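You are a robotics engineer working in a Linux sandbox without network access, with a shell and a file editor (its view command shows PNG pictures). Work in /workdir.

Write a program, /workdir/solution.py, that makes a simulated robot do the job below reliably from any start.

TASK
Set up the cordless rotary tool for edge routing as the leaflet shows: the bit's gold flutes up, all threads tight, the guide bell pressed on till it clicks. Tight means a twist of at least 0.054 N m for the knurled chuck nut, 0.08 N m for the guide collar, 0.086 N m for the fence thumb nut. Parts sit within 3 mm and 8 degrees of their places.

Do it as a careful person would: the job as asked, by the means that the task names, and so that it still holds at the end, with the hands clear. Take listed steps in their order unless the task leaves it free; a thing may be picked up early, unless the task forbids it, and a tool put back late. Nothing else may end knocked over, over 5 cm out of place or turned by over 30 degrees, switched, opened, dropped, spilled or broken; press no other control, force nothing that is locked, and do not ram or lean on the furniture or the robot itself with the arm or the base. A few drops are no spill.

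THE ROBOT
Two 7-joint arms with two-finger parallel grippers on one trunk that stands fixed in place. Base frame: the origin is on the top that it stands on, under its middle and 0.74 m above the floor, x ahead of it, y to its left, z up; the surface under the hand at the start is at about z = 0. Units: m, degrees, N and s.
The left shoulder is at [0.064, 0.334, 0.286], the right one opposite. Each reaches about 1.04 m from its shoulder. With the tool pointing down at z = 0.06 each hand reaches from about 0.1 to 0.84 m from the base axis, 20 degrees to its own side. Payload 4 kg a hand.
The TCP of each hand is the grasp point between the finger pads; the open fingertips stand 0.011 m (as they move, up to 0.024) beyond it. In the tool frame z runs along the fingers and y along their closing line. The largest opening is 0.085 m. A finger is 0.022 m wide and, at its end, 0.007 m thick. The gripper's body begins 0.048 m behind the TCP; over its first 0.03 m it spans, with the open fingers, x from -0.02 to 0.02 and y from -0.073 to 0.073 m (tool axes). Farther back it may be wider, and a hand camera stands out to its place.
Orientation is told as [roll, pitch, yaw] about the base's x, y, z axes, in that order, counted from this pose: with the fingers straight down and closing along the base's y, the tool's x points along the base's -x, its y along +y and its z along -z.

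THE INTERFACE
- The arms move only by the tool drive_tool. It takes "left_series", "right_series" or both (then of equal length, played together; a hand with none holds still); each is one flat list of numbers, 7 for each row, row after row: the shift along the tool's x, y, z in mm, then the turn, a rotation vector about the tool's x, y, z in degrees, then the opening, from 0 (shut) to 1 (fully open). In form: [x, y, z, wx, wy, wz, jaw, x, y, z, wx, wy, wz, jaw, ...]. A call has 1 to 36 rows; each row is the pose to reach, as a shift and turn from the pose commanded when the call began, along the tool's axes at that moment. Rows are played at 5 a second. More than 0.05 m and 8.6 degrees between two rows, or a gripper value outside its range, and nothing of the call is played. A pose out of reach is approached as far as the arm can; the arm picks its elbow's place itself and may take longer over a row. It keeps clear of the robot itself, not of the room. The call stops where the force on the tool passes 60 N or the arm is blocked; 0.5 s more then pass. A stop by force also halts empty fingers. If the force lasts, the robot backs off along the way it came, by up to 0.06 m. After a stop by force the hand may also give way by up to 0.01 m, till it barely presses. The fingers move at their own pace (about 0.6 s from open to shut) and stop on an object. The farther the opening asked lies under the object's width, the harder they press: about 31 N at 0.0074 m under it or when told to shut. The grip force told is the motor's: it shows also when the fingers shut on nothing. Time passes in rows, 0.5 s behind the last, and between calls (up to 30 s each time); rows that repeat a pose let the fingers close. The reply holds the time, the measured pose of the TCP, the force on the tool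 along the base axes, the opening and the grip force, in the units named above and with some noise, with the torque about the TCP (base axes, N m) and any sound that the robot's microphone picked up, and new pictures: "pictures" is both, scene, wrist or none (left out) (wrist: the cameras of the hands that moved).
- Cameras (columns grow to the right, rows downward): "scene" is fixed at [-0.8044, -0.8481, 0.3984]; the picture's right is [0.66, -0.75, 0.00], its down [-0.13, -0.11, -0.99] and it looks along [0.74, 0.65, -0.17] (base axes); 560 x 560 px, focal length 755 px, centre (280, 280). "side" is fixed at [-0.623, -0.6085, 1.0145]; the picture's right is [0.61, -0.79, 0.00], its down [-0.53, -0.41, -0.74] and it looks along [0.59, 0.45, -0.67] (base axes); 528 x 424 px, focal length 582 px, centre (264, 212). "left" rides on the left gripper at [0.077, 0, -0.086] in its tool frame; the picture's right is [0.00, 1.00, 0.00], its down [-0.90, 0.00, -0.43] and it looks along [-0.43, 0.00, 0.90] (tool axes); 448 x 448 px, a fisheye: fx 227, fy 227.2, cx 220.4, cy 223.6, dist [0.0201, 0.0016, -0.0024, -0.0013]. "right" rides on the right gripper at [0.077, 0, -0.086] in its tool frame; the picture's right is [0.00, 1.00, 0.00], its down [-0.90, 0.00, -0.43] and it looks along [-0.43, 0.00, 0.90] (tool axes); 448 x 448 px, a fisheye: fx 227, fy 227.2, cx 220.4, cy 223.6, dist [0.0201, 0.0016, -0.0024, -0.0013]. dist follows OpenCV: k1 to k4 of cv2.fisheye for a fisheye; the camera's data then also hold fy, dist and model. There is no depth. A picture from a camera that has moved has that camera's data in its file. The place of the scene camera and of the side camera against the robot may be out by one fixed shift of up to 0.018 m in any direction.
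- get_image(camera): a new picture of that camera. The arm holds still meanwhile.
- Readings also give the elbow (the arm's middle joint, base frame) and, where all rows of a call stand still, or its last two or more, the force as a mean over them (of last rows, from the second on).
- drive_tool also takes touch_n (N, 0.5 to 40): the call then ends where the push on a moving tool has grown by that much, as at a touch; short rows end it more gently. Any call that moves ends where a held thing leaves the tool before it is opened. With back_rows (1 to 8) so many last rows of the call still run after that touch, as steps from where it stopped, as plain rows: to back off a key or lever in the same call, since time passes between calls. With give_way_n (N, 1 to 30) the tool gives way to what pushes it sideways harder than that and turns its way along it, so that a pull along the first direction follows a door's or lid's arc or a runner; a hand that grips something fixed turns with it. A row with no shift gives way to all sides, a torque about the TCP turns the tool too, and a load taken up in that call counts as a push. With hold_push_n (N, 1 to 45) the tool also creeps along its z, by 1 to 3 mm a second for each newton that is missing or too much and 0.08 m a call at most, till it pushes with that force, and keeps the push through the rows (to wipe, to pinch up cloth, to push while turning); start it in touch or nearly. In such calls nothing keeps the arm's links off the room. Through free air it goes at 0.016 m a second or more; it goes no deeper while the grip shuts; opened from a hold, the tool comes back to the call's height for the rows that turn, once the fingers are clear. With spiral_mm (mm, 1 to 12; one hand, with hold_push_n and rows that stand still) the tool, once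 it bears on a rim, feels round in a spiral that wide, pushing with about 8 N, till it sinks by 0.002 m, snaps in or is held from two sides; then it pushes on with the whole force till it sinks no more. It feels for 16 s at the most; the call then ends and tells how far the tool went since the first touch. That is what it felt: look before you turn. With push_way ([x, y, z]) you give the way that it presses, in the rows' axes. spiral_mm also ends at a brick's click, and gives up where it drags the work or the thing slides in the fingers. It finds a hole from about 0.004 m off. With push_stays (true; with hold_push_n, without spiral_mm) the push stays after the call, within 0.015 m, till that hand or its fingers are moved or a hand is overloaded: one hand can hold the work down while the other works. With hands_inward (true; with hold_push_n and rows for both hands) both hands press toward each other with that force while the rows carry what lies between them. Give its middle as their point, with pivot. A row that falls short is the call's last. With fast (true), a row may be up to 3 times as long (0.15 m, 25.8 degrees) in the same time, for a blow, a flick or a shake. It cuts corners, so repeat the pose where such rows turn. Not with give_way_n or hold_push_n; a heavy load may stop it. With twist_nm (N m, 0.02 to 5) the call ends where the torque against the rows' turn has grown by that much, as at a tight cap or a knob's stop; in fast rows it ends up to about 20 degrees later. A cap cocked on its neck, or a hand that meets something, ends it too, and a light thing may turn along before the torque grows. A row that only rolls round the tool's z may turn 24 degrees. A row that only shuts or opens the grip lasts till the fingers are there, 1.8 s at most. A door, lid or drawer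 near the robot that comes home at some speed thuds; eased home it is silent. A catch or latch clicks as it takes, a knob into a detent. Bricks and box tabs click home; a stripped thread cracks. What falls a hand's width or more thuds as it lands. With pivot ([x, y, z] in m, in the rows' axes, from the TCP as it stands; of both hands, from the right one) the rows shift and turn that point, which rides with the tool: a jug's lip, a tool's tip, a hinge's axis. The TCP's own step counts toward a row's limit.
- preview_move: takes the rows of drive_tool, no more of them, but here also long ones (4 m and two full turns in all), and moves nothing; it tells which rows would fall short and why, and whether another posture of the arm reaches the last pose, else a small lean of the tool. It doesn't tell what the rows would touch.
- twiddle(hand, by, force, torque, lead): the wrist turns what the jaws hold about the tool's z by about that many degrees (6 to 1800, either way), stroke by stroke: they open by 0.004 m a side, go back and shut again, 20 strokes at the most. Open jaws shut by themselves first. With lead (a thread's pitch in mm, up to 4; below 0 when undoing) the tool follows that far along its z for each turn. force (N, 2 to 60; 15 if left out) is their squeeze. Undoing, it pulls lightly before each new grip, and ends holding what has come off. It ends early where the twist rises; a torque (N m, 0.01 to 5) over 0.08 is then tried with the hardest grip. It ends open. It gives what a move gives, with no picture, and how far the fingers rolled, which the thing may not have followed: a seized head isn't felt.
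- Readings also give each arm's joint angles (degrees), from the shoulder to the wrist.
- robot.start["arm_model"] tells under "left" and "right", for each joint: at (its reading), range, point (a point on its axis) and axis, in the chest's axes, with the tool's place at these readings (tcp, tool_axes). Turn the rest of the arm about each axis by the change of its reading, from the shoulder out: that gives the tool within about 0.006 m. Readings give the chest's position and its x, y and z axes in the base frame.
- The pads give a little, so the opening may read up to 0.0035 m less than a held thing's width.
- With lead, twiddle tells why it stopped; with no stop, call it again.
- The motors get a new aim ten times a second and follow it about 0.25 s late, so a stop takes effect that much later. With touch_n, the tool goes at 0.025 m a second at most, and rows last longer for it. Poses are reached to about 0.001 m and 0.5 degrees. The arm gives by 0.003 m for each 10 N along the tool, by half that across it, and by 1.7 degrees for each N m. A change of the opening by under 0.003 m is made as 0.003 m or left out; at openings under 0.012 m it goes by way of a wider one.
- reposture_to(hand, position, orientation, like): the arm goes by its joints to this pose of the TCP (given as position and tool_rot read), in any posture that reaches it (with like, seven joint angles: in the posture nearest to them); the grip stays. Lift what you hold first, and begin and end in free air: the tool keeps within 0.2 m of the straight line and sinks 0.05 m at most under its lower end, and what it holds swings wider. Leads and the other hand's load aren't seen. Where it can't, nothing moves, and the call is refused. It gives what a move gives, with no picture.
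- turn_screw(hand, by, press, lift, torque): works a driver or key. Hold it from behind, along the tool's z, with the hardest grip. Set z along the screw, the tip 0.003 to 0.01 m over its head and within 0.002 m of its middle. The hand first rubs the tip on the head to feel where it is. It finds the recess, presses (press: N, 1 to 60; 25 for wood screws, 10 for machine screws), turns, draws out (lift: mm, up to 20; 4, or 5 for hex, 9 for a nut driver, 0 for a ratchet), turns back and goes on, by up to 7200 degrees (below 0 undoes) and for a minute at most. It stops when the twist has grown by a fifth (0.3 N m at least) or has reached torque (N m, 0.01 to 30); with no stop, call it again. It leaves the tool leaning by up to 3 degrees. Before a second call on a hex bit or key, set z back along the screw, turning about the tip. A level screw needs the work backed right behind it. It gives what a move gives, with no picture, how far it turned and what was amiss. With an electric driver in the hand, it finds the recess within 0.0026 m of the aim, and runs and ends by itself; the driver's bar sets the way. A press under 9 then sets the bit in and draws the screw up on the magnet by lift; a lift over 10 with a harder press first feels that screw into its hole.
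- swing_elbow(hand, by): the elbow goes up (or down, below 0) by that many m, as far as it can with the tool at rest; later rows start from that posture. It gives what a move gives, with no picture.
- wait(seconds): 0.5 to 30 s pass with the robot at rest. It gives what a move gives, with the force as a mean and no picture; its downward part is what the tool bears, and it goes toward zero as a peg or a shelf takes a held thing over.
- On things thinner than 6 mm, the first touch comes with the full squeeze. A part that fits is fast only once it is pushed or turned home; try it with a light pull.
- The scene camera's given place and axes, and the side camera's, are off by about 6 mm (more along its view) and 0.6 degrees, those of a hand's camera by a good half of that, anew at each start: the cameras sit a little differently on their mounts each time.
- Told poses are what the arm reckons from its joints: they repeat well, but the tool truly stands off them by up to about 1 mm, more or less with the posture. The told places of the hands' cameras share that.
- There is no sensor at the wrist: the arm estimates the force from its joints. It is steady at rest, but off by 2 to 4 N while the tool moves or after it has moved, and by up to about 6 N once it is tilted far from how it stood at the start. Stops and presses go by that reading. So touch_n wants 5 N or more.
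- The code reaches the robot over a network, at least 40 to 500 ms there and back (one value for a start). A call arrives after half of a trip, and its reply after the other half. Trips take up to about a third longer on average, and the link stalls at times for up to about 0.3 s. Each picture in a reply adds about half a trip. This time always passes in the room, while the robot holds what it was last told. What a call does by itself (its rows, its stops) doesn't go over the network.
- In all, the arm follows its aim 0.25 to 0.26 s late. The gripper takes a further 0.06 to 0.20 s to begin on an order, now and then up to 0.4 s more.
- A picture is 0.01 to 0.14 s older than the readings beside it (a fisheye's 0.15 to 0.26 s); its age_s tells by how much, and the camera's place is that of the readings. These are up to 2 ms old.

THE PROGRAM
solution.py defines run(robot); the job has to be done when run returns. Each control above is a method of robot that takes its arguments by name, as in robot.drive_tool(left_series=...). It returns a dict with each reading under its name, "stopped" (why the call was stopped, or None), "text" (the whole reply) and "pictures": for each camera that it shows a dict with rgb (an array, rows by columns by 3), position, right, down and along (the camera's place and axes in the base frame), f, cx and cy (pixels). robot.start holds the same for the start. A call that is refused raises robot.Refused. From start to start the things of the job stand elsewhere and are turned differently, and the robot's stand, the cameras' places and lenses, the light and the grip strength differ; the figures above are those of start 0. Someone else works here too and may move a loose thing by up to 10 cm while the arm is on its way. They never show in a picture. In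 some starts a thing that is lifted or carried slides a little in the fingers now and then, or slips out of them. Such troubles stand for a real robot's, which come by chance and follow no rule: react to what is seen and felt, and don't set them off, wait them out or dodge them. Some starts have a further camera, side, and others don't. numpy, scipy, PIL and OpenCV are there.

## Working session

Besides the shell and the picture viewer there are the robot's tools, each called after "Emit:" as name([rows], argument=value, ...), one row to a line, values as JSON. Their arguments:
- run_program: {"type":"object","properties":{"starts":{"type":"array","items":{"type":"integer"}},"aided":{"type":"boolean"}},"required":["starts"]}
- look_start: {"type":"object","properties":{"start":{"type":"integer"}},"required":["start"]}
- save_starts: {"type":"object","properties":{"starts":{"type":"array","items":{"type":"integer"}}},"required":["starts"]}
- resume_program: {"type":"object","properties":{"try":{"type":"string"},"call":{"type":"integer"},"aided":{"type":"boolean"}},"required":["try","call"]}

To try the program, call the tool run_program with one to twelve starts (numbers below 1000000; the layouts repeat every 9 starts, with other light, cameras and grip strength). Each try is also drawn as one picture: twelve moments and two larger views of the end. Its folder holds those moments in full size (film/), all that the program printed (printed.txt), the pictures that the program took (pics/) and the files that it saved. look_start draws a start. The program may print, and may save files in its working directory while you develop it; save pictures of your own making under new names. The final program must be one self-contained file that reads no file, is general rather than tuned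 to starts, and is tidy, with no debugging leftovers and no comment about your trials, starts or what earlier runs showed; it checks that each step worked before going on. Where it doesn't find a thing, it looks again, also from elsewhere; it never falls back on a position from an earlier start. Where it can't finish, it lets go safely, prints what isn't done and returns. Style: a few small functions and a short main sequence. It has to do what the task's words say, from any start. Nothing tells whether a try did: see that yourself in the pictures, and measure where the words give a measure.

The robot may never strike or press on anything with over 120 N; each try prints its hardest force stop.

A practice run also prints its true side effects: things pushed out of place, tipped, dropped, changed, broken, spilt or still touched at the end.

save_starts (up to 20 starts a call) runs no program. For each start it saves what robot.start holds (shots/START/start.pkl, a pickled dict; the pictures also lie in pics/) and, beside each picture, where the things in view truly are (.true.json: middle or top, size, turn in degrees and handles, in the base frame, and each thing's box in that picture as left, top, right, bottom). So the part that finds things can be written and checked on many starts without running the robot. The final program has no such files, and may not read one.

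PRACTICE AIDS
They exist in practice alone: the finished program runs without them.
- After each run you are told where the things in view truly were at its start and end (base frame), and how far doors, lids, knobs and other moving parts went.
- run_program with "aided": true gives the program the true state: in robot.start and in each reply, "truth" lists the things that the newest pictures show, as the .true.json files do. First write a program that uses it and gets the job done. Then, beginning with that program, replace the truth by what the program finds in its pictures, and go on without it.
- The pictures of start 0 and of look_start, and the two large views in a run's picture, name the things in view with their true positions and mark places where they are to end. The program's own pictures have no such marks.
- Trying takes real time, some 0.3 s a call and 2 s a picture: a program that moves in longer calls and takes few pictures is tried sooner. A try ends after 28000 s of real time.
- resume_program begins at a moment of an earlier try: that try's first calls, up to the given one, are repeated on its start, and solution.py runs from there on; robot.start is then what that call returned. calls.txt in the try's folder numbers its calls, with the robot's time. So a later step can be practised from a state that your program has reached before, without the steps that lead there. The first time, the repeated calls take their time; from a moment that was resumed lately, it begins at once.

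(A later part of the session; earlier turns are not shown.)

```bash
cd /workdir; cat src/3_hand.py
```

```text
# ---------------------------------------------------------------- the hands

FULL_OPENING = 0.085
TRAVEL_Z = 0.29        # TCP height at which any held part clears the finished tool
HOVER_Z = 0.09         # TCP height at which open fingers clear every loose part
TOUCH_N = 8
WRIST_TURN = 152       # how far the heading may go to either side
POINTING_DOWN = np.diag([1.0, -1.0, -1.0])
FINGER_WIDTH = 22 * MM
FINGER_LENGTH = 24 * MM   # from the TCP to the shut fingertips
WRIST_BACK = 0.31         # from the TCP to the wrist's bend
HAND_BULK = np.array([    # spheres [x, y, z, radius] round the hand behind its fingers, in the tool's axes
    (0, -48, -58, 26), (0, 48, -58, 26), (75, 0, -95, 24), (50, -25, -165, 26), (50, 25, -165, 26),
    (0, 0, -105, 42), (0, 0, -150, 46), (0, 0, -195, 46), (0, 0, -240, 46), (0, 0, -285, 46)]) * MM


def with_lean(pose):
    return np.r_[pose, 0][:5]


def upright(pose):
    return np.r_[pose[:4], 0]


def tool_axes(pose):
    return spin(*pose[3:]) @ POINTING_DOWN


def backed_off(pose, height):
    """The hand's pose drawn back along its fingers, to that height at least."""
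    pose = with_lean(pose)
    back = max(height - pose[2], 0)
    return shifted(pose, x=back * np.tan(np.radians(pose[4])), z=back)


class Hand:
    def __init__(self, robot, side):
        self.robot, self.side = robot, side
        self.sign = 1 if side == "left" else -1
        self.shoulder = np.array([0.064, 0.334 * self.sign, 0.286])
        self.ahead = -80 * self.sign                   # the heading in the middle of the wrist's range
        self.facing = -90 if side == "left" else 180   # the heading for work on the tool
        self.mount = np.zeros(6)
        self.mount_weight = np.diag(1 / np.array([0.003, 0.003, 0.004, 0.006, 0.006, 0.006]))
        self.hold, self.jaw, self.sounds = None, FULL_OPENING, []
        self.read(robot.start)
        self.resume()

    def read(self, reply):
        self.text, self.stopped = reply["text"], reply["stopped"]
        self.position = np.array(reply[f"{self.side}_position"])
        turn = Rotation.from_euler("xyz", reply[f"{self.side}_tool_rot"], degrees=True)
        self.axes = turn.as_matrix() @ tool_axes([0, 0, 0, 180])
        self.width = reply[f"{self.side}_grip_width"]
        self.push = reply[f"{self.side}_contact_force"][2]
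        self.wrist_turn = reply[f"{self.side}_joint angles"][6]
        self.sounds += re.findall(r"heard: (.*)", self.text)

    def resume(self):
        """Takes the measured pose as the commanded one, as the robot does after a stop."""
        heading, lean = np.degrees([np.arctan2(self.axes[1, 0], self.axes[0, 0]), -np.arcsin(self.axes[2, 0])])
        self.aim = np.r_[self.position, wrapped(heading, self.ahead - self.sign * self.wrist_turn), lean]
        self.aim_axes = self.axes

    def bulk(self, pose, jaw=None):
        """Spheres [x, y, z, radius] round the hand and forearm at a pose; with an opening, round the fingers too."""
        fingers = [] if jaw is None else [(0, side * (jaw / 2 + aside), z, 0.012)
                                          for side in (-1, 1) for aside, z in ((0, 0.012), (0.01, -0.02))]
        spheres = np.vstack([*fingers, HAND_BULK])
        spheres[:, :3] = pose[:3] + spheres[:, :3] @ tool_axes(pose).T
        to_elbow = np.r_[(self.shoulder - spheres[-1, :3]) / 2 + [0, 0, 0.3], 0]
        return np.vstack([spheres, spheres[-1] + 0.25 * to_elbow])

    def can_turn_to(self, heading):
        return abs(wrapped(heading - self.ahead)) <= WRIST_TURN

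    def stations(self, start, pose, stride, swing=8):
        goal = with_lean(placed(pose, heading=wrapped(pose[3], self.ahead)))
        count = max(np.linalg.norm(goal[:3] - start[:3]) / stride, np.linalg.norm(goal[3:] - start[3:]) / swing, 1)
        return list(np.linspace(start, goal, int(np.ceil(count)) + 1)[1:])

    def series(self, stations, jaw):
        rows = [[*self.aim_axes.T @ (station[:3] - self.aim[:3]) / MM,
                 *Rotation.from_matrix(self.aim_axes.T @ tool_axes(station)).as_rotvec(degrees=True),
                 min(jaw / FULL_OPENING, 1)] for station in stations]
        return {f"{self.side}_series": np.ravel(rows).tolist()}

    def play(self, stations, **options):
        """Drives through the stations; False where the robot stopped or fell short."""
        for first in range(0, len(stations), 20):
            chunk = stations[first:first + 20]
            self.read(self.robot.drive_tool(**self.series(chunk, self.jaw), **options))
            if self.stopped or "out of reach" in self.text:
                self.resume()
                return False
            self.aim, self.aim_axes = chunk[-1], tool_axes(chunk[-1])
        return True

    def move(self, pose, stride=0.03):
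        """Goes straight to a pose through free air; False where it fell short or was stopped."""
        return self.play(self.stations(self.aim, pose, stride))

    def go(self, pose, stride=0.03):
        if not (self.move(pose, stride) or self.move(pose, stride)):
            raise Unfinished(f"the {self.side} hand could not get to its place")

    def rise(self, height, stride=0.03):
        if self.aim[2] < height - MM:
            self.go(backed_off(self.aim, height), stride)

    def can_follow(self, path, jaw):
        wrists = [pose[:3] - WRIST_BACK * tool_axes(pose)[:, 2] for pose in path]
        if not all(0.23 < np.linalg.norm(wrist - self.shoulder) < 0.745 for wrist in wrists):
            return False
        stations = [self.aim]
        for pose in path:
            stations += self.stations(stations[-1], pose, 0.1, 30)
        reply = self.robot.preview_move(**self.series(stations[1:37], jaw))
        return "row" not in str(reply.get(f"{self.side} hand would fall short"))

    def ceilings(self, pose):
        """Heights for crossing over a place: the lower ones only far out, where the arm is stretched."""
        return (TRAVEL_Z, 0.2, 0.12) if apart(pose, self.shoulder) > 0.56 else (TRAVEL_Z,)

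    def routes(self, pose):
        """Ways to a pose: back along the fingers, across, and down along the fingers; the highest first."""
        goal = with_lean(placed(pose, heading=wrapped(pose[3], self.ahead)))
        for leave, arrive in sorted(product(self.ceilings(self.aim), self.ceilings(goal)), key=sum, reverse=True):
            up, down = backed_off(self.aim, leave), backed_off(goal, arrive)
            between = [placed((up + down) / 2, z=max(up[2], down[2]))] if leave != arrive else []
            yield [up, *between, down, goal]

    def follow(self, route, stride=0.03):
        for pose in route:
            if np.abs((pose - self.aim) / [MM, MM, MM, 1, 1]).max() > 0.5:
                self.go(pose, stride)

    def travel(self, pose):
        routes = list(self.routes(pose))
        self.follow(next((route for route in routes if self.can_follow(route, self.jaw)), routes[0]))

    def grip(self, opening):
        self.jaw = opening
        self.play([self.aim] * 2)

    def settle(self, pose):
        """Goes to a pose exactly. The joints stick, so each correction comes from above."""
        self.go(pose, stride=0.015)
        aim = self.aim.copy()
        for _ in range(4):
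            miss = pose[:2] - self.position[:2]
            if np.linalg.norm(miss) < 0.35 * MM:
                return
            aim[:2] += miss * (0.5 if np.linalg.norm(miss) < MM else 1)
            if not self.play([shifted(aim, z=rise) for rise in (3 * MM, 1.5 * MM, 0)]):
                raise Unfinished(f"the {self.side} hand met something")

    def ease(self, pose):
        """Goes slowly down to a pose, or until a touch that is felt twice: sticking joints can feel like one."""
        start, pose = self.aim, self.stations(self.aim, pose, 1)[-1]
        while True:
            before = self.position[2]
            if self.play(self.stations(self.aim, pose, 1.5 * MM), touch_n=TOUCH_N):
                return
            self.aim = pose + (start - pose) * (self.position[2] - pose[2]) / (start[2] - pose[2])
            self.aim_axes = tool_axes(self.aim)
            if self.position[2] > before - 0.7 * MM:
                return

    def lower(self, distance):
        self.ease(shifted(self.aim, z=-distance))

    def twiddle(self, by, torque, lead):
        """Screws the held part on; returns the degrees rolled and whether the torque was reached."""
        self.read(self.robot.twiddle(hand=self.side, by=by, force=15, torque=torque, lead=lead))
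        self.resume()
        self.jaw = self.width
        rolled = re.search(r"fingers rolled: (-?[\d.]+)", self.text)
        return float(rolled[1]) if rolled else 0.0, "rose to the torque" in self.text

    def reposture(self, x, y, heading, like):
        position = [x, self.sign * y, 0.42]
        self.read(self.robot.reposture_to(hand=self.side, position=position,
                                          orientation=[0, 0, wrapped(heading + 180)], like=like))
        self.resume()

    def make_ready(self):
        """Takes the elbow-up posture in front of the robot."""
        self.reposture(0.23, 0.16, -130 * self.sign, [45, -18, 0, 92, 0, 105, 85])

    def park(self):
        """Stretches out to the side, clear of the other arm's work."""
        self.reposture(0.06, 0.57, 0, [-90, -18, 0, 92, 0, 105, 90])
        self.go([0.06, self.sign * 0.75, 0.42, 0])

    def look(self):
        self.read(self.robot.wait(seconds=0.5))
        return View(self.robot.get_image(camera=self.side)["pictures"][self.side], self.mount)

    def triangulate(self, part, sightings, guess, slack):
        """A part's pose from (view, pose) sightings, its height being known to slack. Also refines the mount."""
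        marks = circle(25, count=4) if part.turns else circle(0, count=1)
        seen = [(view, view.project(laid(marks, pose))) for view, pose in sightings]
        start = np.r_[self.mount, placed(sightings[-1][1], z=guess[2])]
        unit = np.r_[[MM] * 9, 1]
        blur = 0.25 * len(marks) ** 0.5 * part.vague

        def errors(x):
            mount, pose = np.split(start + x * unit, [6])
            pixels = [view.remount(mount).project(laid(marks, pose)) - shown for view, shown in seen]
            return np.r_[np.ravel(pixels) / blur, self.mount_weight @ (mount - self.mount),
                         (pose[2] - guess[2]) / slack, x[9] / 30]

        fit = least_squares(errors, np.zeros(10))
        if np.abs(fit.fun).max() > 5:
            raise Unfinished(f"the views of the {part.name} disagree")
        spread = np.linalg.inv(fit.jac.T @ fit.jac)[:6, :6] * MM ** 2
        self.mount, pose = np.split(start + fit.x * unit, [6])
        self.mount_weight = np.linalg.cholesky(np.linalg.inv(spread)).T
        return pose
```

```bash
cd /workdir; cat src/4_steps.py
```

```text
# ---------------------------------------------------------------- finding and measuring

SURVEYS = {  # pairs of hand poses from which the top is searched, the likeliest first
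    "right": [[(0.19, 0.06, TRAVEL_Z, 180), (0.19, 0.18, TRAVEL_Z, 180)],
              [(0.18, 0.10, TRAVEL_Z, 90), (0.08, 0.10, TRAVEL_Z, 120)],
              [(0.20, -0.04, TRAVEL_Z, 200), (0.20, 0.04, TRAVEL_Z, 130)]],
    "left": [[(0.09, -0.13, TRAVEL_Z, -90), (0.20, -0.13, TRAVEL_Z, -90)],
             [(0.08, -0.15, TRAVEL_Z, -170), (0.16, -0.20, TRAVEL_Z, -170)],
             [(0.22, -0.22, TRAVEL_Z, -60), (0.26, -0.27, TRAVEL_Z, -90)]]}


def look_from(hand, stations):
    views = []
    for station in stations:
        hand.move(station)
        views.append(hand.look())
    return views


def survey(hand, stations):
    hand.travel(stations[0])
    return look_from(hand, stations)


def spot_standing(views, part, levels, heading, turn=180, allowed=None):
    """The best pose for a part that stands on one of the levels anywhere in a survey, and its score."""
    x, y, _ = np.mean([view.position for view in views], axis=0)
    return max((spot(views, part, np.r_[x, y, level + part.height, heading], 0.24, turn, allowed) for level in levels),
               key=lambda find: find[1])


def find_fixture(hand, part, surveys, heading, turn):
    """A fixture's rough pose, and the views that showed it."""
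    for stations in surveys:
        views = survey(hand, stations)
        pose, score = spot_standing(views, part, [0.0], heading, turn)
        if score >= part.least:
            return pose, views
    raise Unfinished(f"the {part.name} is nowhere to be seen")


def look_closely(hand, bench, place):
    """Two views from low over a place, with the hand on whichever side has room; none if it has no room."""
    for height, turn in product((0.1, 0.15, 0.2), (0, 45, -45, 90, -90, 135, -135, 180)):
        beside = shifted(np.r_[place[:2], height, wrapped(hand.facing + turn, hand.ahead), 0], x=-0.05)
        looks = [shifted(beside, turn=by) for by in (-35, 35)]
        route = bench.approach(hand, looks, looks[-1], FULL_OPENING)
        if route:
            hand.follow(route)
            return look_from(hand, looks)
    return []


def find_fallen(hand, bench, part, views):
    """The shape and pose of a part that has fallen over, or None."""
    for place in suspects(views, part, bench.is_open) if part in FALLEN else ():
        close = look_closely(hand, bench, place)
        found = close and sight_fallen(close, part, place, bench.level)
        if found:
            return found
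    return None


def find_part(hand, bench, part, attempt):
    """A loose part's shape and pose, standing or fallen, and the survey that showed it."""
    surveys, levels = SURVEYS[hand.side], [0.0]
    if part in (COLLET, BIT, CHUCK_NUT):
        over = placed(bench.rack, 0.13)
        surveys = [[placed(shifted(over, x=x), heading=hand.facing) for x in (0.045, -0.025)]] + surveys
        levels = {COLLET: [RACK.height + MM, 0.0], BIT: [RACK.height], CHUCK_NUT: [RACK.height, 0.0]}[part]
    for stations in surveys[attempt // 2:] + surveys[:attempt // 2]:
        views = survey(hand, stations)
        allowed = bench.is_on_rack if part is BIT else bench.is_open
        pose, score = spot_standing(views, part, levels, hand.facing, allowed=allowed)
        doubtful = score < part.least + (0.15 if attempt else 0)
        found = doubtful and find_fallen(hand, bench, part, views)
        if found or score >= part.least:
            return *(found or (part, pose)), views
    raise Unfinished(f"the {part.name} is nowhere to be seen")


def measure(hand, part, guess, stations, reach=8 * MM, slack=0.7 * MM):
    """A part's exact pose, from close looks at it."""
    views = look_from(hand, stations)
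    if part is BIT:
        pose = cross_flutes(views, guess)
    else:
        sightings = [(view, sight(view, part, guess, reach)) for view in views]
        sightings = [sighting for sighting in sightings if sighting[1] is not None]
        pose = hand.triangulate(part, sightings, guess, slack) if len(sightings) >= min(2, len(views)) else None
    if pose is None:
        raise Unfinished(f"the {part.name} is not where it should be")
    return pose


def calibrate(hand, part, guess, height):
    """Measures a round face on the tool from five sides, which also shows how the camera sits."""
    above = placed(guess, height, hand.facing)
    stations = [shifted(above, y=0.06 * hand.sign, z=0.05)] + [shifted(above, turn=turn) for turn in (-45, 0, 45)]
    stations.append(shifted(above, z=0.06))
    hand.travel(stations[0])
    return measure(hand, part, guess, stations, reach=14 * MM, slack=0.3 * MM)


def inspect(hand, part, guess, slack=2 * MM):
    """The pose of a part on the tool, which must be close to its place."""
    above = placed(guess, max(guess[2] + 0.035, 0.23), hand.facing)
    hand.rise(above[2])
    hand.grip(FULL_OPENING)
    for turns in ((-35, 35), (15, -50)):
        try:
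            pose = measure(hand, part, guess, [shifted(above, turn=turn) for turn in turns], reach=4 * MM, slack=slack)
        except Unfinished:
            continue
        if np.linalg.norm(pose[:3] - guess[:3]) < 2.5 * MM and abs(pose[3] - guess[3]) < 6:
            return pose
    raise Unfinished(f"the {part.name} does not sit in its place")


# ---------------------------------------------------------------- keeping clear

class Bench:
    """The fixtures, and rounded boxes round all that the hands must stay clear of."""

    def __init__(self, shaft, rack, leaflet):
        self.shaft, self.rack = shaft, rack
        self.boxes, self.holders = [], []
        foot, origin = placed(shaft, z=0), np.zeros(4)
        self.add(foot, (0, 0, 23), (43, 43, 23))                  # the stand
        self.add(foot, (0, 0, 120), (0, 0, 60), 25)               # the tool
        self.add(leaflet, (100, 0, 150), (100, 212, 150), 3, leaflet[4])
        self.add(origin, (550, 0, 500), (100, 1000, 500))         # the window
        self.add(origin, (0, 0, 15), (0, 0, 15), 52)              # the trunk's foot, its plate and its pole
        self.add(origin, (30, 0, 75), (40, 32, 18))
        self.add(origin, (0, 0, 180), (0, 0, 90), 22)
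        for side in (-1, 1):                                      # the arms' feet
            self.add(origin, (60, 332 * side, 150), (0, 0, 150), 52)

    def add(self, pose, middle, half_size, rounding=0, tilt=0):
        axes = spin(pose[3], tilt)
        self.boxes.append((pose[:3] + axes @ middle * MM, axes, np.multiply(half_size, MM), rounding * MM))

    def distance(self, points):
        return np.min([np.linalg.norm(np.maximum(np.abs((points - middle) @ axes) - half_size, 0), axis=-1) - rounding
                       for middle, axes, half_size, rounding in self.boxes], axis=0)

    def is_open(self, points):
        """Whether a loose part could be at each point: not in a fixture, nor in one of the rack's emptied holders."""
        beside = [np.linalg.norm(points[..., :2] - holder[:2], axis=-1) > 7 * MM for holder in self.holders]
        return np.all([self.distance(points) > 3 * MM, *beside], axis=0)

    def is_on_rack(self, points):
        return is_within(points, self.rack, (0.085, 0.02))

    def level(self, points):
        """The height of what is under each point: the rack, the stand's foot plate or the bare top."""
        return RACK.height * self.is_on_rack(points) + 6 * MM * is_within(points, self.shaft, (0.065, 0.041))

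    def clearance(self, hand, path, jaw=None):
        poses = np.vstack([path[-1], *(np.linspace(a, b, 10) for a, b in zip(path, path[1:]))])
        spheres = np.vstack([hand.bulk(pose, jaw) for pose in poses])
        return (self.distance(spheres[:, :3]) - spheres[:, 3]).min()

    def approach(self, hand, path, grip, jaw):
        """A clear route to the start of a path that ends over a grip pose, or None."""
        if all(hand.can_turn_to(pose[3]) for pose in path) and self.clearance(hand, [path[-1], grip], jaw) > 4 * MM:
            for route in hand.routes(path[0]):
                if (self.clearance(hand, route[-2:] + path, hand.jaw) > 4 * MM
                        and hand.can_follow(route + path + [grip], jaw)):
                    return route
        return None


def crowding(hand, clutter, pose, tallest=0.037):
    """The most clutter under any piece of the hand that comes low enough to meet a loose part."""
    return max((clutter.under(sphere, np.linspace(-0.02, 0.02, 9))
                for sphere in hand.bulk(pose) if sphere[2] - sphere[3] < tallest), default=0)


def tip_depth(lean):
    """How far the fingertips' lower corners reach below the TCP."""
    return FINGER_LENGTH * np.cos(np.radians(lean)) + FINGER_WIDTH / 2 * abs(np.sin(np.radians(lean)))


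def tilt_along(pose, heading):
    """How far a part is tipped toward a heading, once the fingers have squared it."""
    return with_lean(pose)[4] * np.sign(np.cos(np.radians(heading - pose[3])))


def righting_lean(tilt):
    """The lean for gripping a tipped part, so that the hand stays off the top when it has stood it up, too."""
    return tilt / 2 - 10


def grip_pose(part, pose, heading, lean):
    """Where the hand stands to grip a standing part. When it leans, its fingertips' corners hold the part."""
    edge = np.copysign(FINGER_WIDTH / 2, lean)
    spot_held = placed(shifted(pose, x=part.ahead, z=part.reach - FINGER_LENGTH), heading=heading)
    corner = shifted(spot_held, x=edge * np.cos(np.radians(2 * lean)))
    return np.r_[corner[:3] - tool_axes([*corner, lean]) @ [edge, 0, FINGER_LENGTH], heading, lean]


def fallen_grip(bench, part, pose, least_bite, heading, lean, slide=None):
    """Where the hand stands to grip a fallen part, or None if the fingertips cannot get far enough round it there.

    The grip is slid along the part (a short one: along the pads), or else leaves its foot free for standing on.
    """
    axes = spin(*pose[3:])
    pinch = pose[:3] + axes @ [part.ahead, part.aside, part.reach]
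    pinch += (slide or 0) * (axes[:, 2] if part.askew < 90 else spin(heading)[:, 0])
    tcp = pinch + [0, 0, max(tip_depth(lean) - max(part.lies, 6 * MM), 0)]
    if slide is None:
        lowest = (tcp - pose[:3]) @ axes[:, 2] + part.height - tip_depth(lean - tilt_along(pose, heading))
        tcp += axes[:, 2] * max(part.floor - lowest, 0)
    tips = block(np.linspace(-11, 11, 5), np.linspace(-1, 1, 7) * (part.jaw / 2 / MM + 8), [FINGER_LENGTH / MM])
    tips = tips @ tool_axes([*tcp, heading, lean]).T
    tcp[2] = max(tcp[2], *bench.level(tcp + tips) - tips[:, 2])
    bite = pinch[2] - tcp[2] + tip_depth(lean)  # flat fingertips ride over a thin part, their corners don't
    return np.r_[tcp, heading, lean] if bite > max(least_bite, 0 if lean else 3 * MM) else None


def grip_cost(hand, bench, part, pose, clutter, grip):
    """How little room a grip leaves the fingers, the camera and the hand, and how far it turns the wrist."""
    pads = (part.width / 2 + np.arange(5, 15, 3) * MM) * [[-1], [1]]
    room = bench.clearance(hand, [backed_off(grip, 0.12), grip], part.jaw)
    return (4 * clutter.under(placed(pose, heading=grip[3]), np.arange(-12, 13, 4) * MM, pads.ravel())
            + clutter.under(grip, np.arange(50, 101, 10) * MM, np.arange(-40, 41, 10) * MM)
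            + 60 * max(0.03 - room, 0) + abs(grip[3] - hand.facing) / 180)


def standing_grips(hand, part, pose):
    """Sets of poses in which a standing part can be gripped: upright ones first, then ever more leaning ones."""
    for leans in ((0,), (15, -15), (25, -25), (35, -35)):
        step = 15 if not part.turns else 90 if part is FENCE and leans[0] else 360
        headings = wrapped(pose[3] + np.arange(0, 360, step), hand.ahead)
        yield [grip_pose(part, pose, heading, lean) for heading, lean in product(headings, leans)
               if part.turns or abs(heading - hand.facing) <= 135]


def fallen_grips(hand, bench, part, pose, clutter):
    """Sets of poses in which a fallen part can be gripped: those that can right it first, then ones to move it by."""
    headings = wrapped(pose[3] + np.array([0, 180]), hand.ahead)
    if pose[4] == part.tilt:
        grips = [fallen_grip(bench, part, pose, 1.5 * MM, heading, righting_lean(tilt_along(pose, heading)))
                 for heading in headings]
        yield [grip for grip in grips if grip is not None and crowding(hand, clutter, grip) < 0.2]
    for bite, lean, turn in product((3 * MM, 1.5 * MM), (0, 17, 27), np.arange(0, part.askew + 1, 15)):
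        ways = product({*wrapped(np.r_[headings - turn, headings + turn], hand.ahead)}, {lean, -lean}, part.slides)
        grips = [fallen_grip(bench, part, pose, bite, *way) for way in ways]
        yield [grip for grip in grips if grip is not None]


def look_choices(part, hover):
    """Poses through which the hand may come to hover over a part, looking at it."""
    if part.tilt:
        yield [upright(hover)]
    elif not hover[4]:
        for turns in ((-35, 35), (60, 0), (-60, 0)):
            yield [shifted(hover, turn=turn) for turn in turns]
    yield [hover]


def plan_grip(hand, bench, part, pose, clutter):
    """The pose for gripping a part, the poses from which the hand looks at it first, and the route there."""
    for grips in fallen_grips(hand, bench, part, pose, clutter) if part.tilt else standing_grips(hand, part, pose):
        grips = [grip for grip in grips if hand.can_turn_to(grip[3])]
        for grip in sorted(grips, key=lambda grip: grip_cost(hand, bench, part, pose, clutter, grip))[:8]:
            hover = backed_off(grip, max(HOVER_Z, grip[2] + 0.035))
            for looks in look_choices(part, hover):
                route = bench.approach(hand, [*looks, hover], grip, part.jaw)
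                if route:
                    return grip, looks, route
    raise Unfinished(f"the {part.name} is where the hand cannot get at it")


# ---------------------------------------------------------------- picking up and putting in

PECKS = [0.33 * MM * count ** 0.5 * np.array([np.cos(2.4 * count), np.sin(2.4 * count)]) for count in range(90)]


@dataclass
class Hold:
    """A part in the hand."""
    part: Part
    origin: np.ndarray    # where it was, with the hand's heading and its tilt toward that
    point: np.ndarray     # the part's own origin, in the tool's axes
    lean: float           # of the hand when the part is upright

    def hand_at(self, pose):
        """The hand's pose that puts the part at a pose."""
        lean = self.lean + with_lean(pose)[4]
        return np.r_[pose[:3] - tool_axes([*pose[:4], lean]) @ self.point, pose[3], lean]

    def leans(self):
        return abs(self.lean) > 2

    def can_right(self):
        """Whether a fallen part can be stood up in this hold."""
        tips = self.hand_at(np.r_[0, 0, self.part.height, 0])[2] - tip_depth(self.lean)
        return abs(self.origin[4]) == self.part.tilt and -56 < self.lean < 36 and tips > self.part.floor - 1.5 * MM
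< truncated lines 303-333 >
...nished(f"the {part.name} slipped out of the fingers")


def check_hold(hand):
    """Makes sure of the held part, and allows for a flat one that has slid or tipped between the fingers."""
    part, view, pose = hand.hold.part, hand.look(), held_pose(hand)
    feel_hold(hand)
    seen = sight_held(view, part, pose) if part in (BELL, FENCE) else None
    if not (fits_grip(hand, part) and (seen is not None or shows_at(view, part, pose))):
        raise Unfinished(f"the {part.name} has slid in the fingers")
    if seen is not None and (np.linalg.norm(seen[:3] - pose[:3]) > 3.5 * MM or abs(seen[4]) > 2.5):
        hand.hold = hold_at(hand, part, seen, hand.hold.origin)


def close_on(hand, part, grip):
    """Shuts the fingers at a grip pose and returns the width that they hold."""
    hand.grip(part.jaw)
    hand.settle(grip)
    hand.grip(0)
    return hand.width


def take(hand, part, pose, grip):
    """Closes the fingers on a part that the hand hovers over. Round one that lies, they press on the top meanwhile."""
    lying = part.tilt == 90
    hand.go(backed_off(grip, hand.aim[2]))
    hand.grip(part.jaw)
    hand.go(backed_off(grip, max(pose[2] + 0.033, grip[2] + 0.012)))
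    if not shows_at(hand.look(), part, pose):
        raise Unfinished(f"the {part.name} has been moved")
    if lying:
        hand.settle(shifted(grip, z=5 * MM))
    hand.ease(shifted(grip, z=-6 * MM) if lying else grip)
    if hand.position[2] > grip[2] + 3 * MM:
        raise Unfinished(f"something is in the way beside the {part.name}")
    if lying:
        hand.move(shifted(hand.aim, z=-4 * MM))
        hand.grip(0)
    else:
        width = close_on(hand, part, grip)
        if part is COLLET:  # its short head holds best by two flats, where the grip is narrowest
            if close_on(hand, part, grip_pose(part, pose, grip[3] + 22.5, grip[4])) > width:
                close_on(hand, part, grip)
    if not fits_grip(hand, part):
        hand.grip(part.jaw)
        raise Unfinished(f"the fingers missed the {part.name}")
    hand.hold = hold_at(hand, part, pose, np.r_[pose[:3], hand.aim[3], tilt_along(pose, hand.aim[3])])


def carry(hand, bench, above):
    """Carries the held part low across the top, and lifts it only beside the tool."""
    over = np.r_[above[:3], hand.aim[3:]]
    for low in np.linspace(placed(over, z=hand.aim[2]), hand.aim, 25):
        route = [low, placed(low, z=above[2]), over, placed(over, heading=above[3]), above]
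        if (apart(low, bench.shaft) > 0.08 + hand.hold.part.width
                and bench.clearance(hand, [hand.aim, *route[:2]], hand.width) > 8 * MM
                and hand.can_follow(route, hand.jaw)):
            return hand.follow(route)
    hand.travel(above)


def seating_heading(hand, bench, goal):
    """The heading for seating a round part: the usual one, unless the hand leans and needs another side."""
    if not hand.hold.leans():
        return hand.facing
    paths = [[hand.hold.hand_at(placed(goal, goal[2] + rise, heading)) for rise in (0.05, 0)]
             for heading in hand.ahead + np.arange(-150, 151, 15)]
    for path in sorted(paths, key=lambda path: abs(path[0][3] - hand.facing)):
        if bench.clearance(hand, path) > 0.015 and hand.can_follow([upright(path[0]), *path], hand.jaw):
            return path[0][3]
    raise Unfinished(f"the leaning hand cannot bring the {hand.hold.part.name} to the tool")


def seat(hand, bench, part, goal, entry):
    """Lowers the held part from entry above its goal until it rests there, feeling round where it catches."""
    goal = shifted(goal, z=hand.hold.part.height - part.height)
    if not part.turns:
        goal = placed(goal, heading=seating_heading(hand, bench, goal))
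    unseen_slide = 16 * MM if part is BIT else 0
    height = entry + unseen_slide + 4 * MM
    carry(hand, bench, hand.hold.hand_at(shifted(goal, z=height + 0.012)))
    check_hold(hand)
    for x, y in np.multiply(PECKS if hand.hold.leans() else PECKS[:32], 1 + part.width / 0.04):
        hand.settle(hand.hold.hand_at(shifted(goal, x, y, height)))
        hand.lower(height + 4 * MM)
        short = held_pose(hand)[2] - goal[2]
        if short < max(1.8 * MM, 0.3 * min(entry, 0.02), unseen_slide):
            return
        height = short + 3 * MM
        hand.go(shifted(hand.aim, z=3 * MM))
    raise Unfinished(f"the {part.name} will not go in")


def let_go(hand):
    hand.grip(hand.width + 0.01)
    hand.hold = None


def stand_up(hand):
    """Lifts a leaning hand off what it has set down, and stands it upright."""
    if abs(hand.aim[4]) > 2:
        hand.go(shifted(hand.aim, z=0.08))
        hand.go(upright(hand.aim))


def put_back(hand):
    """Sets the held part down where it was, however it hangs in the fingers."""
    above = hand.hold.hand_at(shifted(hand.hold.origin, z=0.03))
    if apart(above, hand.aim) > 5 * MM:
        hand.travel(above)
    hand.settle(above)
    hand.lower(0.034)
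    let_go(hand)


def free_spots(hand, bench, clutter):
    """Places on the bare top for the held part, the barest and nearest first."""
    origin, width = hand.hold.origin, hand.hold.part.width
    patch, steps = np.linspace(-1, 1, 11) * (width / 2 + 0.022), np.arange(-0.2, 0.21, 0.02)

    def cost(place):
        on_the_way = [clutter.under(point, patch) for point in np.linspace(origin, place, 12)]
        return 10 * on_the_way[-1] + apart(place, origin) * (1 + (5 if origin[4] else 50) * np.mean(on_the_way))

    places = [placed(origin + [x, y, 0, 0, 0], z=0.05) for x, y in product(steps, steps)]
    return sorted((place for place in places if 0.29 < apart(place, hand.shoulder) < 0.68
                   and bench.distance(place[:3]) > 0.08 and clutter.under(place, patch) < 0.3), key=cost)


def ways_down(hand, spot_at):
    """Ways to set the held part down at a spot: the hand's route, and its pose for the next grip.

    A fallen part ends standing, or lying so that the next grip can right it.
    """
    hold, part = hand.hold, hand.hold.part
    tilt = hold.origin[4] if part.tilt and not hold.can_right() else 0
    headings = hand.ahead + np.arange(-150, 151, 20) if part.tilt else [hold.origin[3]]
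    for heading in sorted(headings, key=lambda heading: abs(heading - hand.facing)):
        down = hold.hand_at(np.r_[spot_at[:2], part.lies if tilt else part.height, heading, tilt])
        down[2] = max(down[2], tip_depth(down[4]))
        above = placed(down, z=hand.aim[2])
        route = [np.r_[above[:3], hand.aim[3:]], upright(placed(above, heading=hand.aim[3])), upright(above), above]
        if not tilt:
            yield [*route, down] if part.tilt else [above, down], down
        for way in (1, -1) if tilt else ():
            lean = righting_lean(way * np.copysign(part.tilt, tilt))
            yield [*route, down], np.r_[spot_at[:2], down[2], wrapped(heading + 90 * (1 - way), hand.ahead), lean]


def plan_set_down(hand, bench, clutter):
    """A clear route that takes the held part to the bare top, with room to grip it anew."""
    part = hand.hold.part
    length, width = np.linspace(-1, 1, 11) * [[part.height if part.tilt else 0], [part.jaw / 2 + 0.01]]
    for tallest, spot_at in product((0.075, 0.037), free_spots(hand, bench, clutter)):
        for route, regrip in ways_down(hand, spot_at):
            if (hand.can_turn_to(regrip[3])
                    and clutter.under(placed(spot_at, heading=regrip[3]), length, width) < 0.15
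                    and all(crowding(hand, clutter, pose, tallest) < 0.15 for pose in (route[-1], regrip))
                    and bench.clearance(hand, [backed_off(regrip, 0.1), regrip], part.jaw) > 7 * MM
                    and bench.clearance(hand, [hand.aim, *route], hand.width) > 2 * MM
                    and hand.can_follow([*route, route[-2], upright(route[-2]), regrip], hand.jaw)):
                return route
    raise Unfinished(f"there is no room to set the {part.name} down")


def set_aside(hand, bench, clutter):
    """Takes the held part to a free place. A standing one, held only by a corner, goes just above the top."""
    *route, down = plan_set_down(hand, bench, clutter)
    hand.follow(route, stride=0.015)
    feel_hold(hand)
    hand.ease(shifted(down, z=-4 * MM))
    let_go(hand)
    stand_up(hand)


def pick(hand, bench, part, attempt):
    """Finds a part and lifts it. One that has fallen or stands in a tight corner is first stood up in the open."""
    for _ in range(4):
        hand.rise(0.12)
        hand.grip(FULL_OPENING)
        shape, pose, views = find_part(hand, bench, part, attempt)
        clutter = Clutter(survey(hand, SURVEYS[hand.side][0]) if shape.tilt else views, pose)
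        grip, looks, route = plan_grip(hand, bench, shape, pose, clutter)
        hand.follow(route)
        if shape is part:
            guess, pose = pose, measure(hand, part, pose, looks)
            grip = grip_pose(part, pose, grip[3] + part.turns * wrapped(pose[3] - guess[3]), grip[4])
        take(hand, shape, pose, grip)
        if shape is part and not grip[4]:
            hand.go(shifted(hand.aim, z=0.03), stride=0.005)
            return check_hold(hand)
        hand.go(shifted(hand.aim, z=0.01 if shape.tilt else 5 * MM), stride=0.003)
        if shape.tilt:
            hand.rise(hand.aim[2] + 0.06, stride=0.015)
        feel_hold(hand)
        if part is BIT and hand.hold.can_right():  # it cannot stand by itself
            return hand.go(upright(hand.aim))
        set_aside(hand, bench, clutter)
    raise Unfinished(f"the {part.name} cannot be taken upright")


def bring(hand, bench, part, goal, entry):
    """Fetches a part, seats it at its goal and lets go."""
    for attempt in range(8):
        try:
            pick(hand, bench, part, attempt)
            seat(hand, bench, part, goal, entry)
            if hand.hold.part in (COLLET, BIT):
                bench.holders.append(hand.hold.origin)
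            let_go(hand)
            return stand_up(hand)
        except Unfinished as trouble:
            print(f"Trying again: {trouble}.")
            if hand.hold:
                put_back(hand)
    raise Unfinished(f"the {part.name} could not be put in its place")


# ---------------------------------------------------------------- the steps

def find_tool(hand):
    """Finds the tool in its stand and the rack of small parts."""
    surveys = [[(0.19, -0.08, TRAVEL_Z, 180), (0.19, 0.05, TRAVEL_Z, 180)]] + SURVEYS[hand.side]
    stand, _ = find_fixture(hand, STAND, surveys, -90, turn=45)
    rack, views = find_fixture(hand, RACK, SURVEYS[hand.side], stand[3], turn=90)
    leaflet, _ = spot(views, LEAFLET, np.r_[rack[0] + 0.06, rack[1], 0, 0, 27], 0.1, turn=15)
    shaft = calibrate(hand, SHAFT, placed(stand, z=SHAFT.height), SHAFT.height + 0.03)
    return Bench(shaft, rack, leaflet)


def drop_in(hand, bench, part, goal, entry, shown=None):
    """Sets a part in its place, lets go, and returns its pose there."""
    bring(hand, bench, part, goal, entry)
    return inspect(hand, shown or part, goal)


def screw_on(hand, bench, part, goal, entry, travel, lead, torque, shown=None):
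    """Sets a part on its thread and screws it down by travel to its goal, until a second try finds it tight too."""
    bring(hand, bench, part, shifted(goal, z=travel), entry)
    turned = 0
    for _ in range(8):
        hand.go(placed(goal, goal[2] + part.reach + max(travel - turned / 360 * lead * MM, 0), hand.aim[3]))
        rolled, tight = hand.twiddle(720, torque, lead)
        if tight and rolled < 15:
            return inspect(hand, shown or part, goal)
        turned += rolled
    raise Unfinished(f"the {part.name} does not come tight")


def press_on_bell(hand, bench, goal):
    """Sets the bell on the collar and presses its ring down with both fingertips until it clicks."""
    hand.sounds.clear()
    bring(hand, bench, BELL, shifted(goal, z=MM), 0.06)
    hand.rise(goal[2] + 0.03)
    hand.grip(0.041)
    hand.settle(shifted(goal, z=0.028))
    for _ in range(20):
        if re.search("snap|click", " ".join(hand.sounds)):
            bench.add(goal, (14, 0, 5), (43, 30, 20))
            return inspect(hand, BELL, goal)
        if hand.push > 52:
            break
        hand.move(shifted(hand.aim, z=-2 * MM))
    raise Unfinished("the bell does not click")


def take_places(left, right):
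    """Draws both hands back from the window, parks the left arm and readies the right."""
    left.move(np.r_[left.aim[0], 0.16, 0.42, left.aim[3]])
    right.move(np.r_[0.25, right.aim[1], 0.45, right.aim[3]])
    left.go([0.23, 0.16, 0.42, -130])
    left.make_ready()
    left.park()
    right.go(np.r_[0.25, right.aim[1], 0.45, right.aim[3]])
    right.make_ready()


def change_arms(left, right):
    right.rise(0.35)
    right.go([0.23, -0.16, 0.42, 130])
    right.park()
    left.go([0.06, 0.57, 0.42, 0])
    left.make_ready()


def assemble(left, right):
    """Does the leaflet's steps; yields each one's name before it begins."""
    yield "finding the tool"
    take_places(left, right)
    bench = find_tool(right)
    shaft = bench.shaft
    yield "collet"
    collet = drop_in(right, bench, COLLET, shifted(shaft, z=8 * MM), entry=12 * MM)
    yield "bit"
    tip = drop_in(right, bench, BIT, placed(collet, shaft[2] + 45 * MM), entry=21 * MM)
    yield "chuck nut"
    nut = screw_on(right, bench, CHUCK_NUT, placed((tip + shaft) / 2, shaft[2] + 13 * MM), entry=52 * MM,
                   travel=2.2 * MM, lead=0.8, torque=0.1, shown=CHUCK_TOP)
    yield "guide collar"
    screw_on(right, bench, COLLAR, placed(nut, shaft[2] + 7.5 * MM), entry=67 * MM,
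             travel=3.5 * MM, lead=2, torque=0.15)
    yield "guide bell"
    change_arms(left, right)
    nut = calibrate(left, CHUCK_TOP, placed(nut, shaft[2] + 13 * MM), shaft[2] + 0.065)
    bell = press_on_bell(left, bench, shifted(nut, z=26.5 * MM))
    yield "fence"
    drop_in(left, bench, FENCE, shifted(bell, x=32 * MM, z=10 * MM), entry=19 * MM, shown=FENCE_TOP)
    for name, y in (("first thumb nut", 20 * MM), ("second thumb nut", -20 * MM)):
        yield name
        screw_on(left, bench, THUMB_NUT, shifted(bell, 45 * MM, y, 24 * MM), entry=6 * MM,
                 travel=3.6 * MM, lead=0.7, torque=0.15)


def withdraw(hand):
    """Sets down what the hand may still hold, and lifts it clear."""
    try:
        if hand.hold:
            put_back(hand)
        hand.rise(0.35)
    except (Unfinished, hand.robot.Refused) as trouble:
        print(f"The {hand.side} hand stays where it is: {trouble}.")


def run(robot):
    left, right = Hand(robot, "left"), Hand(robot, "right")
    step = None
    try:
        for step in assemble(left, right):
            print(f"Step: {step}")
        print("Done: the tool is set up for edge routing.")
    except (Unfinished, robot.Refused) as trouble:
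        print(f"Not done: {step}, and the steps after it ({trouble}).")
    for hand in (left, right):
        withdraw(hand)
```

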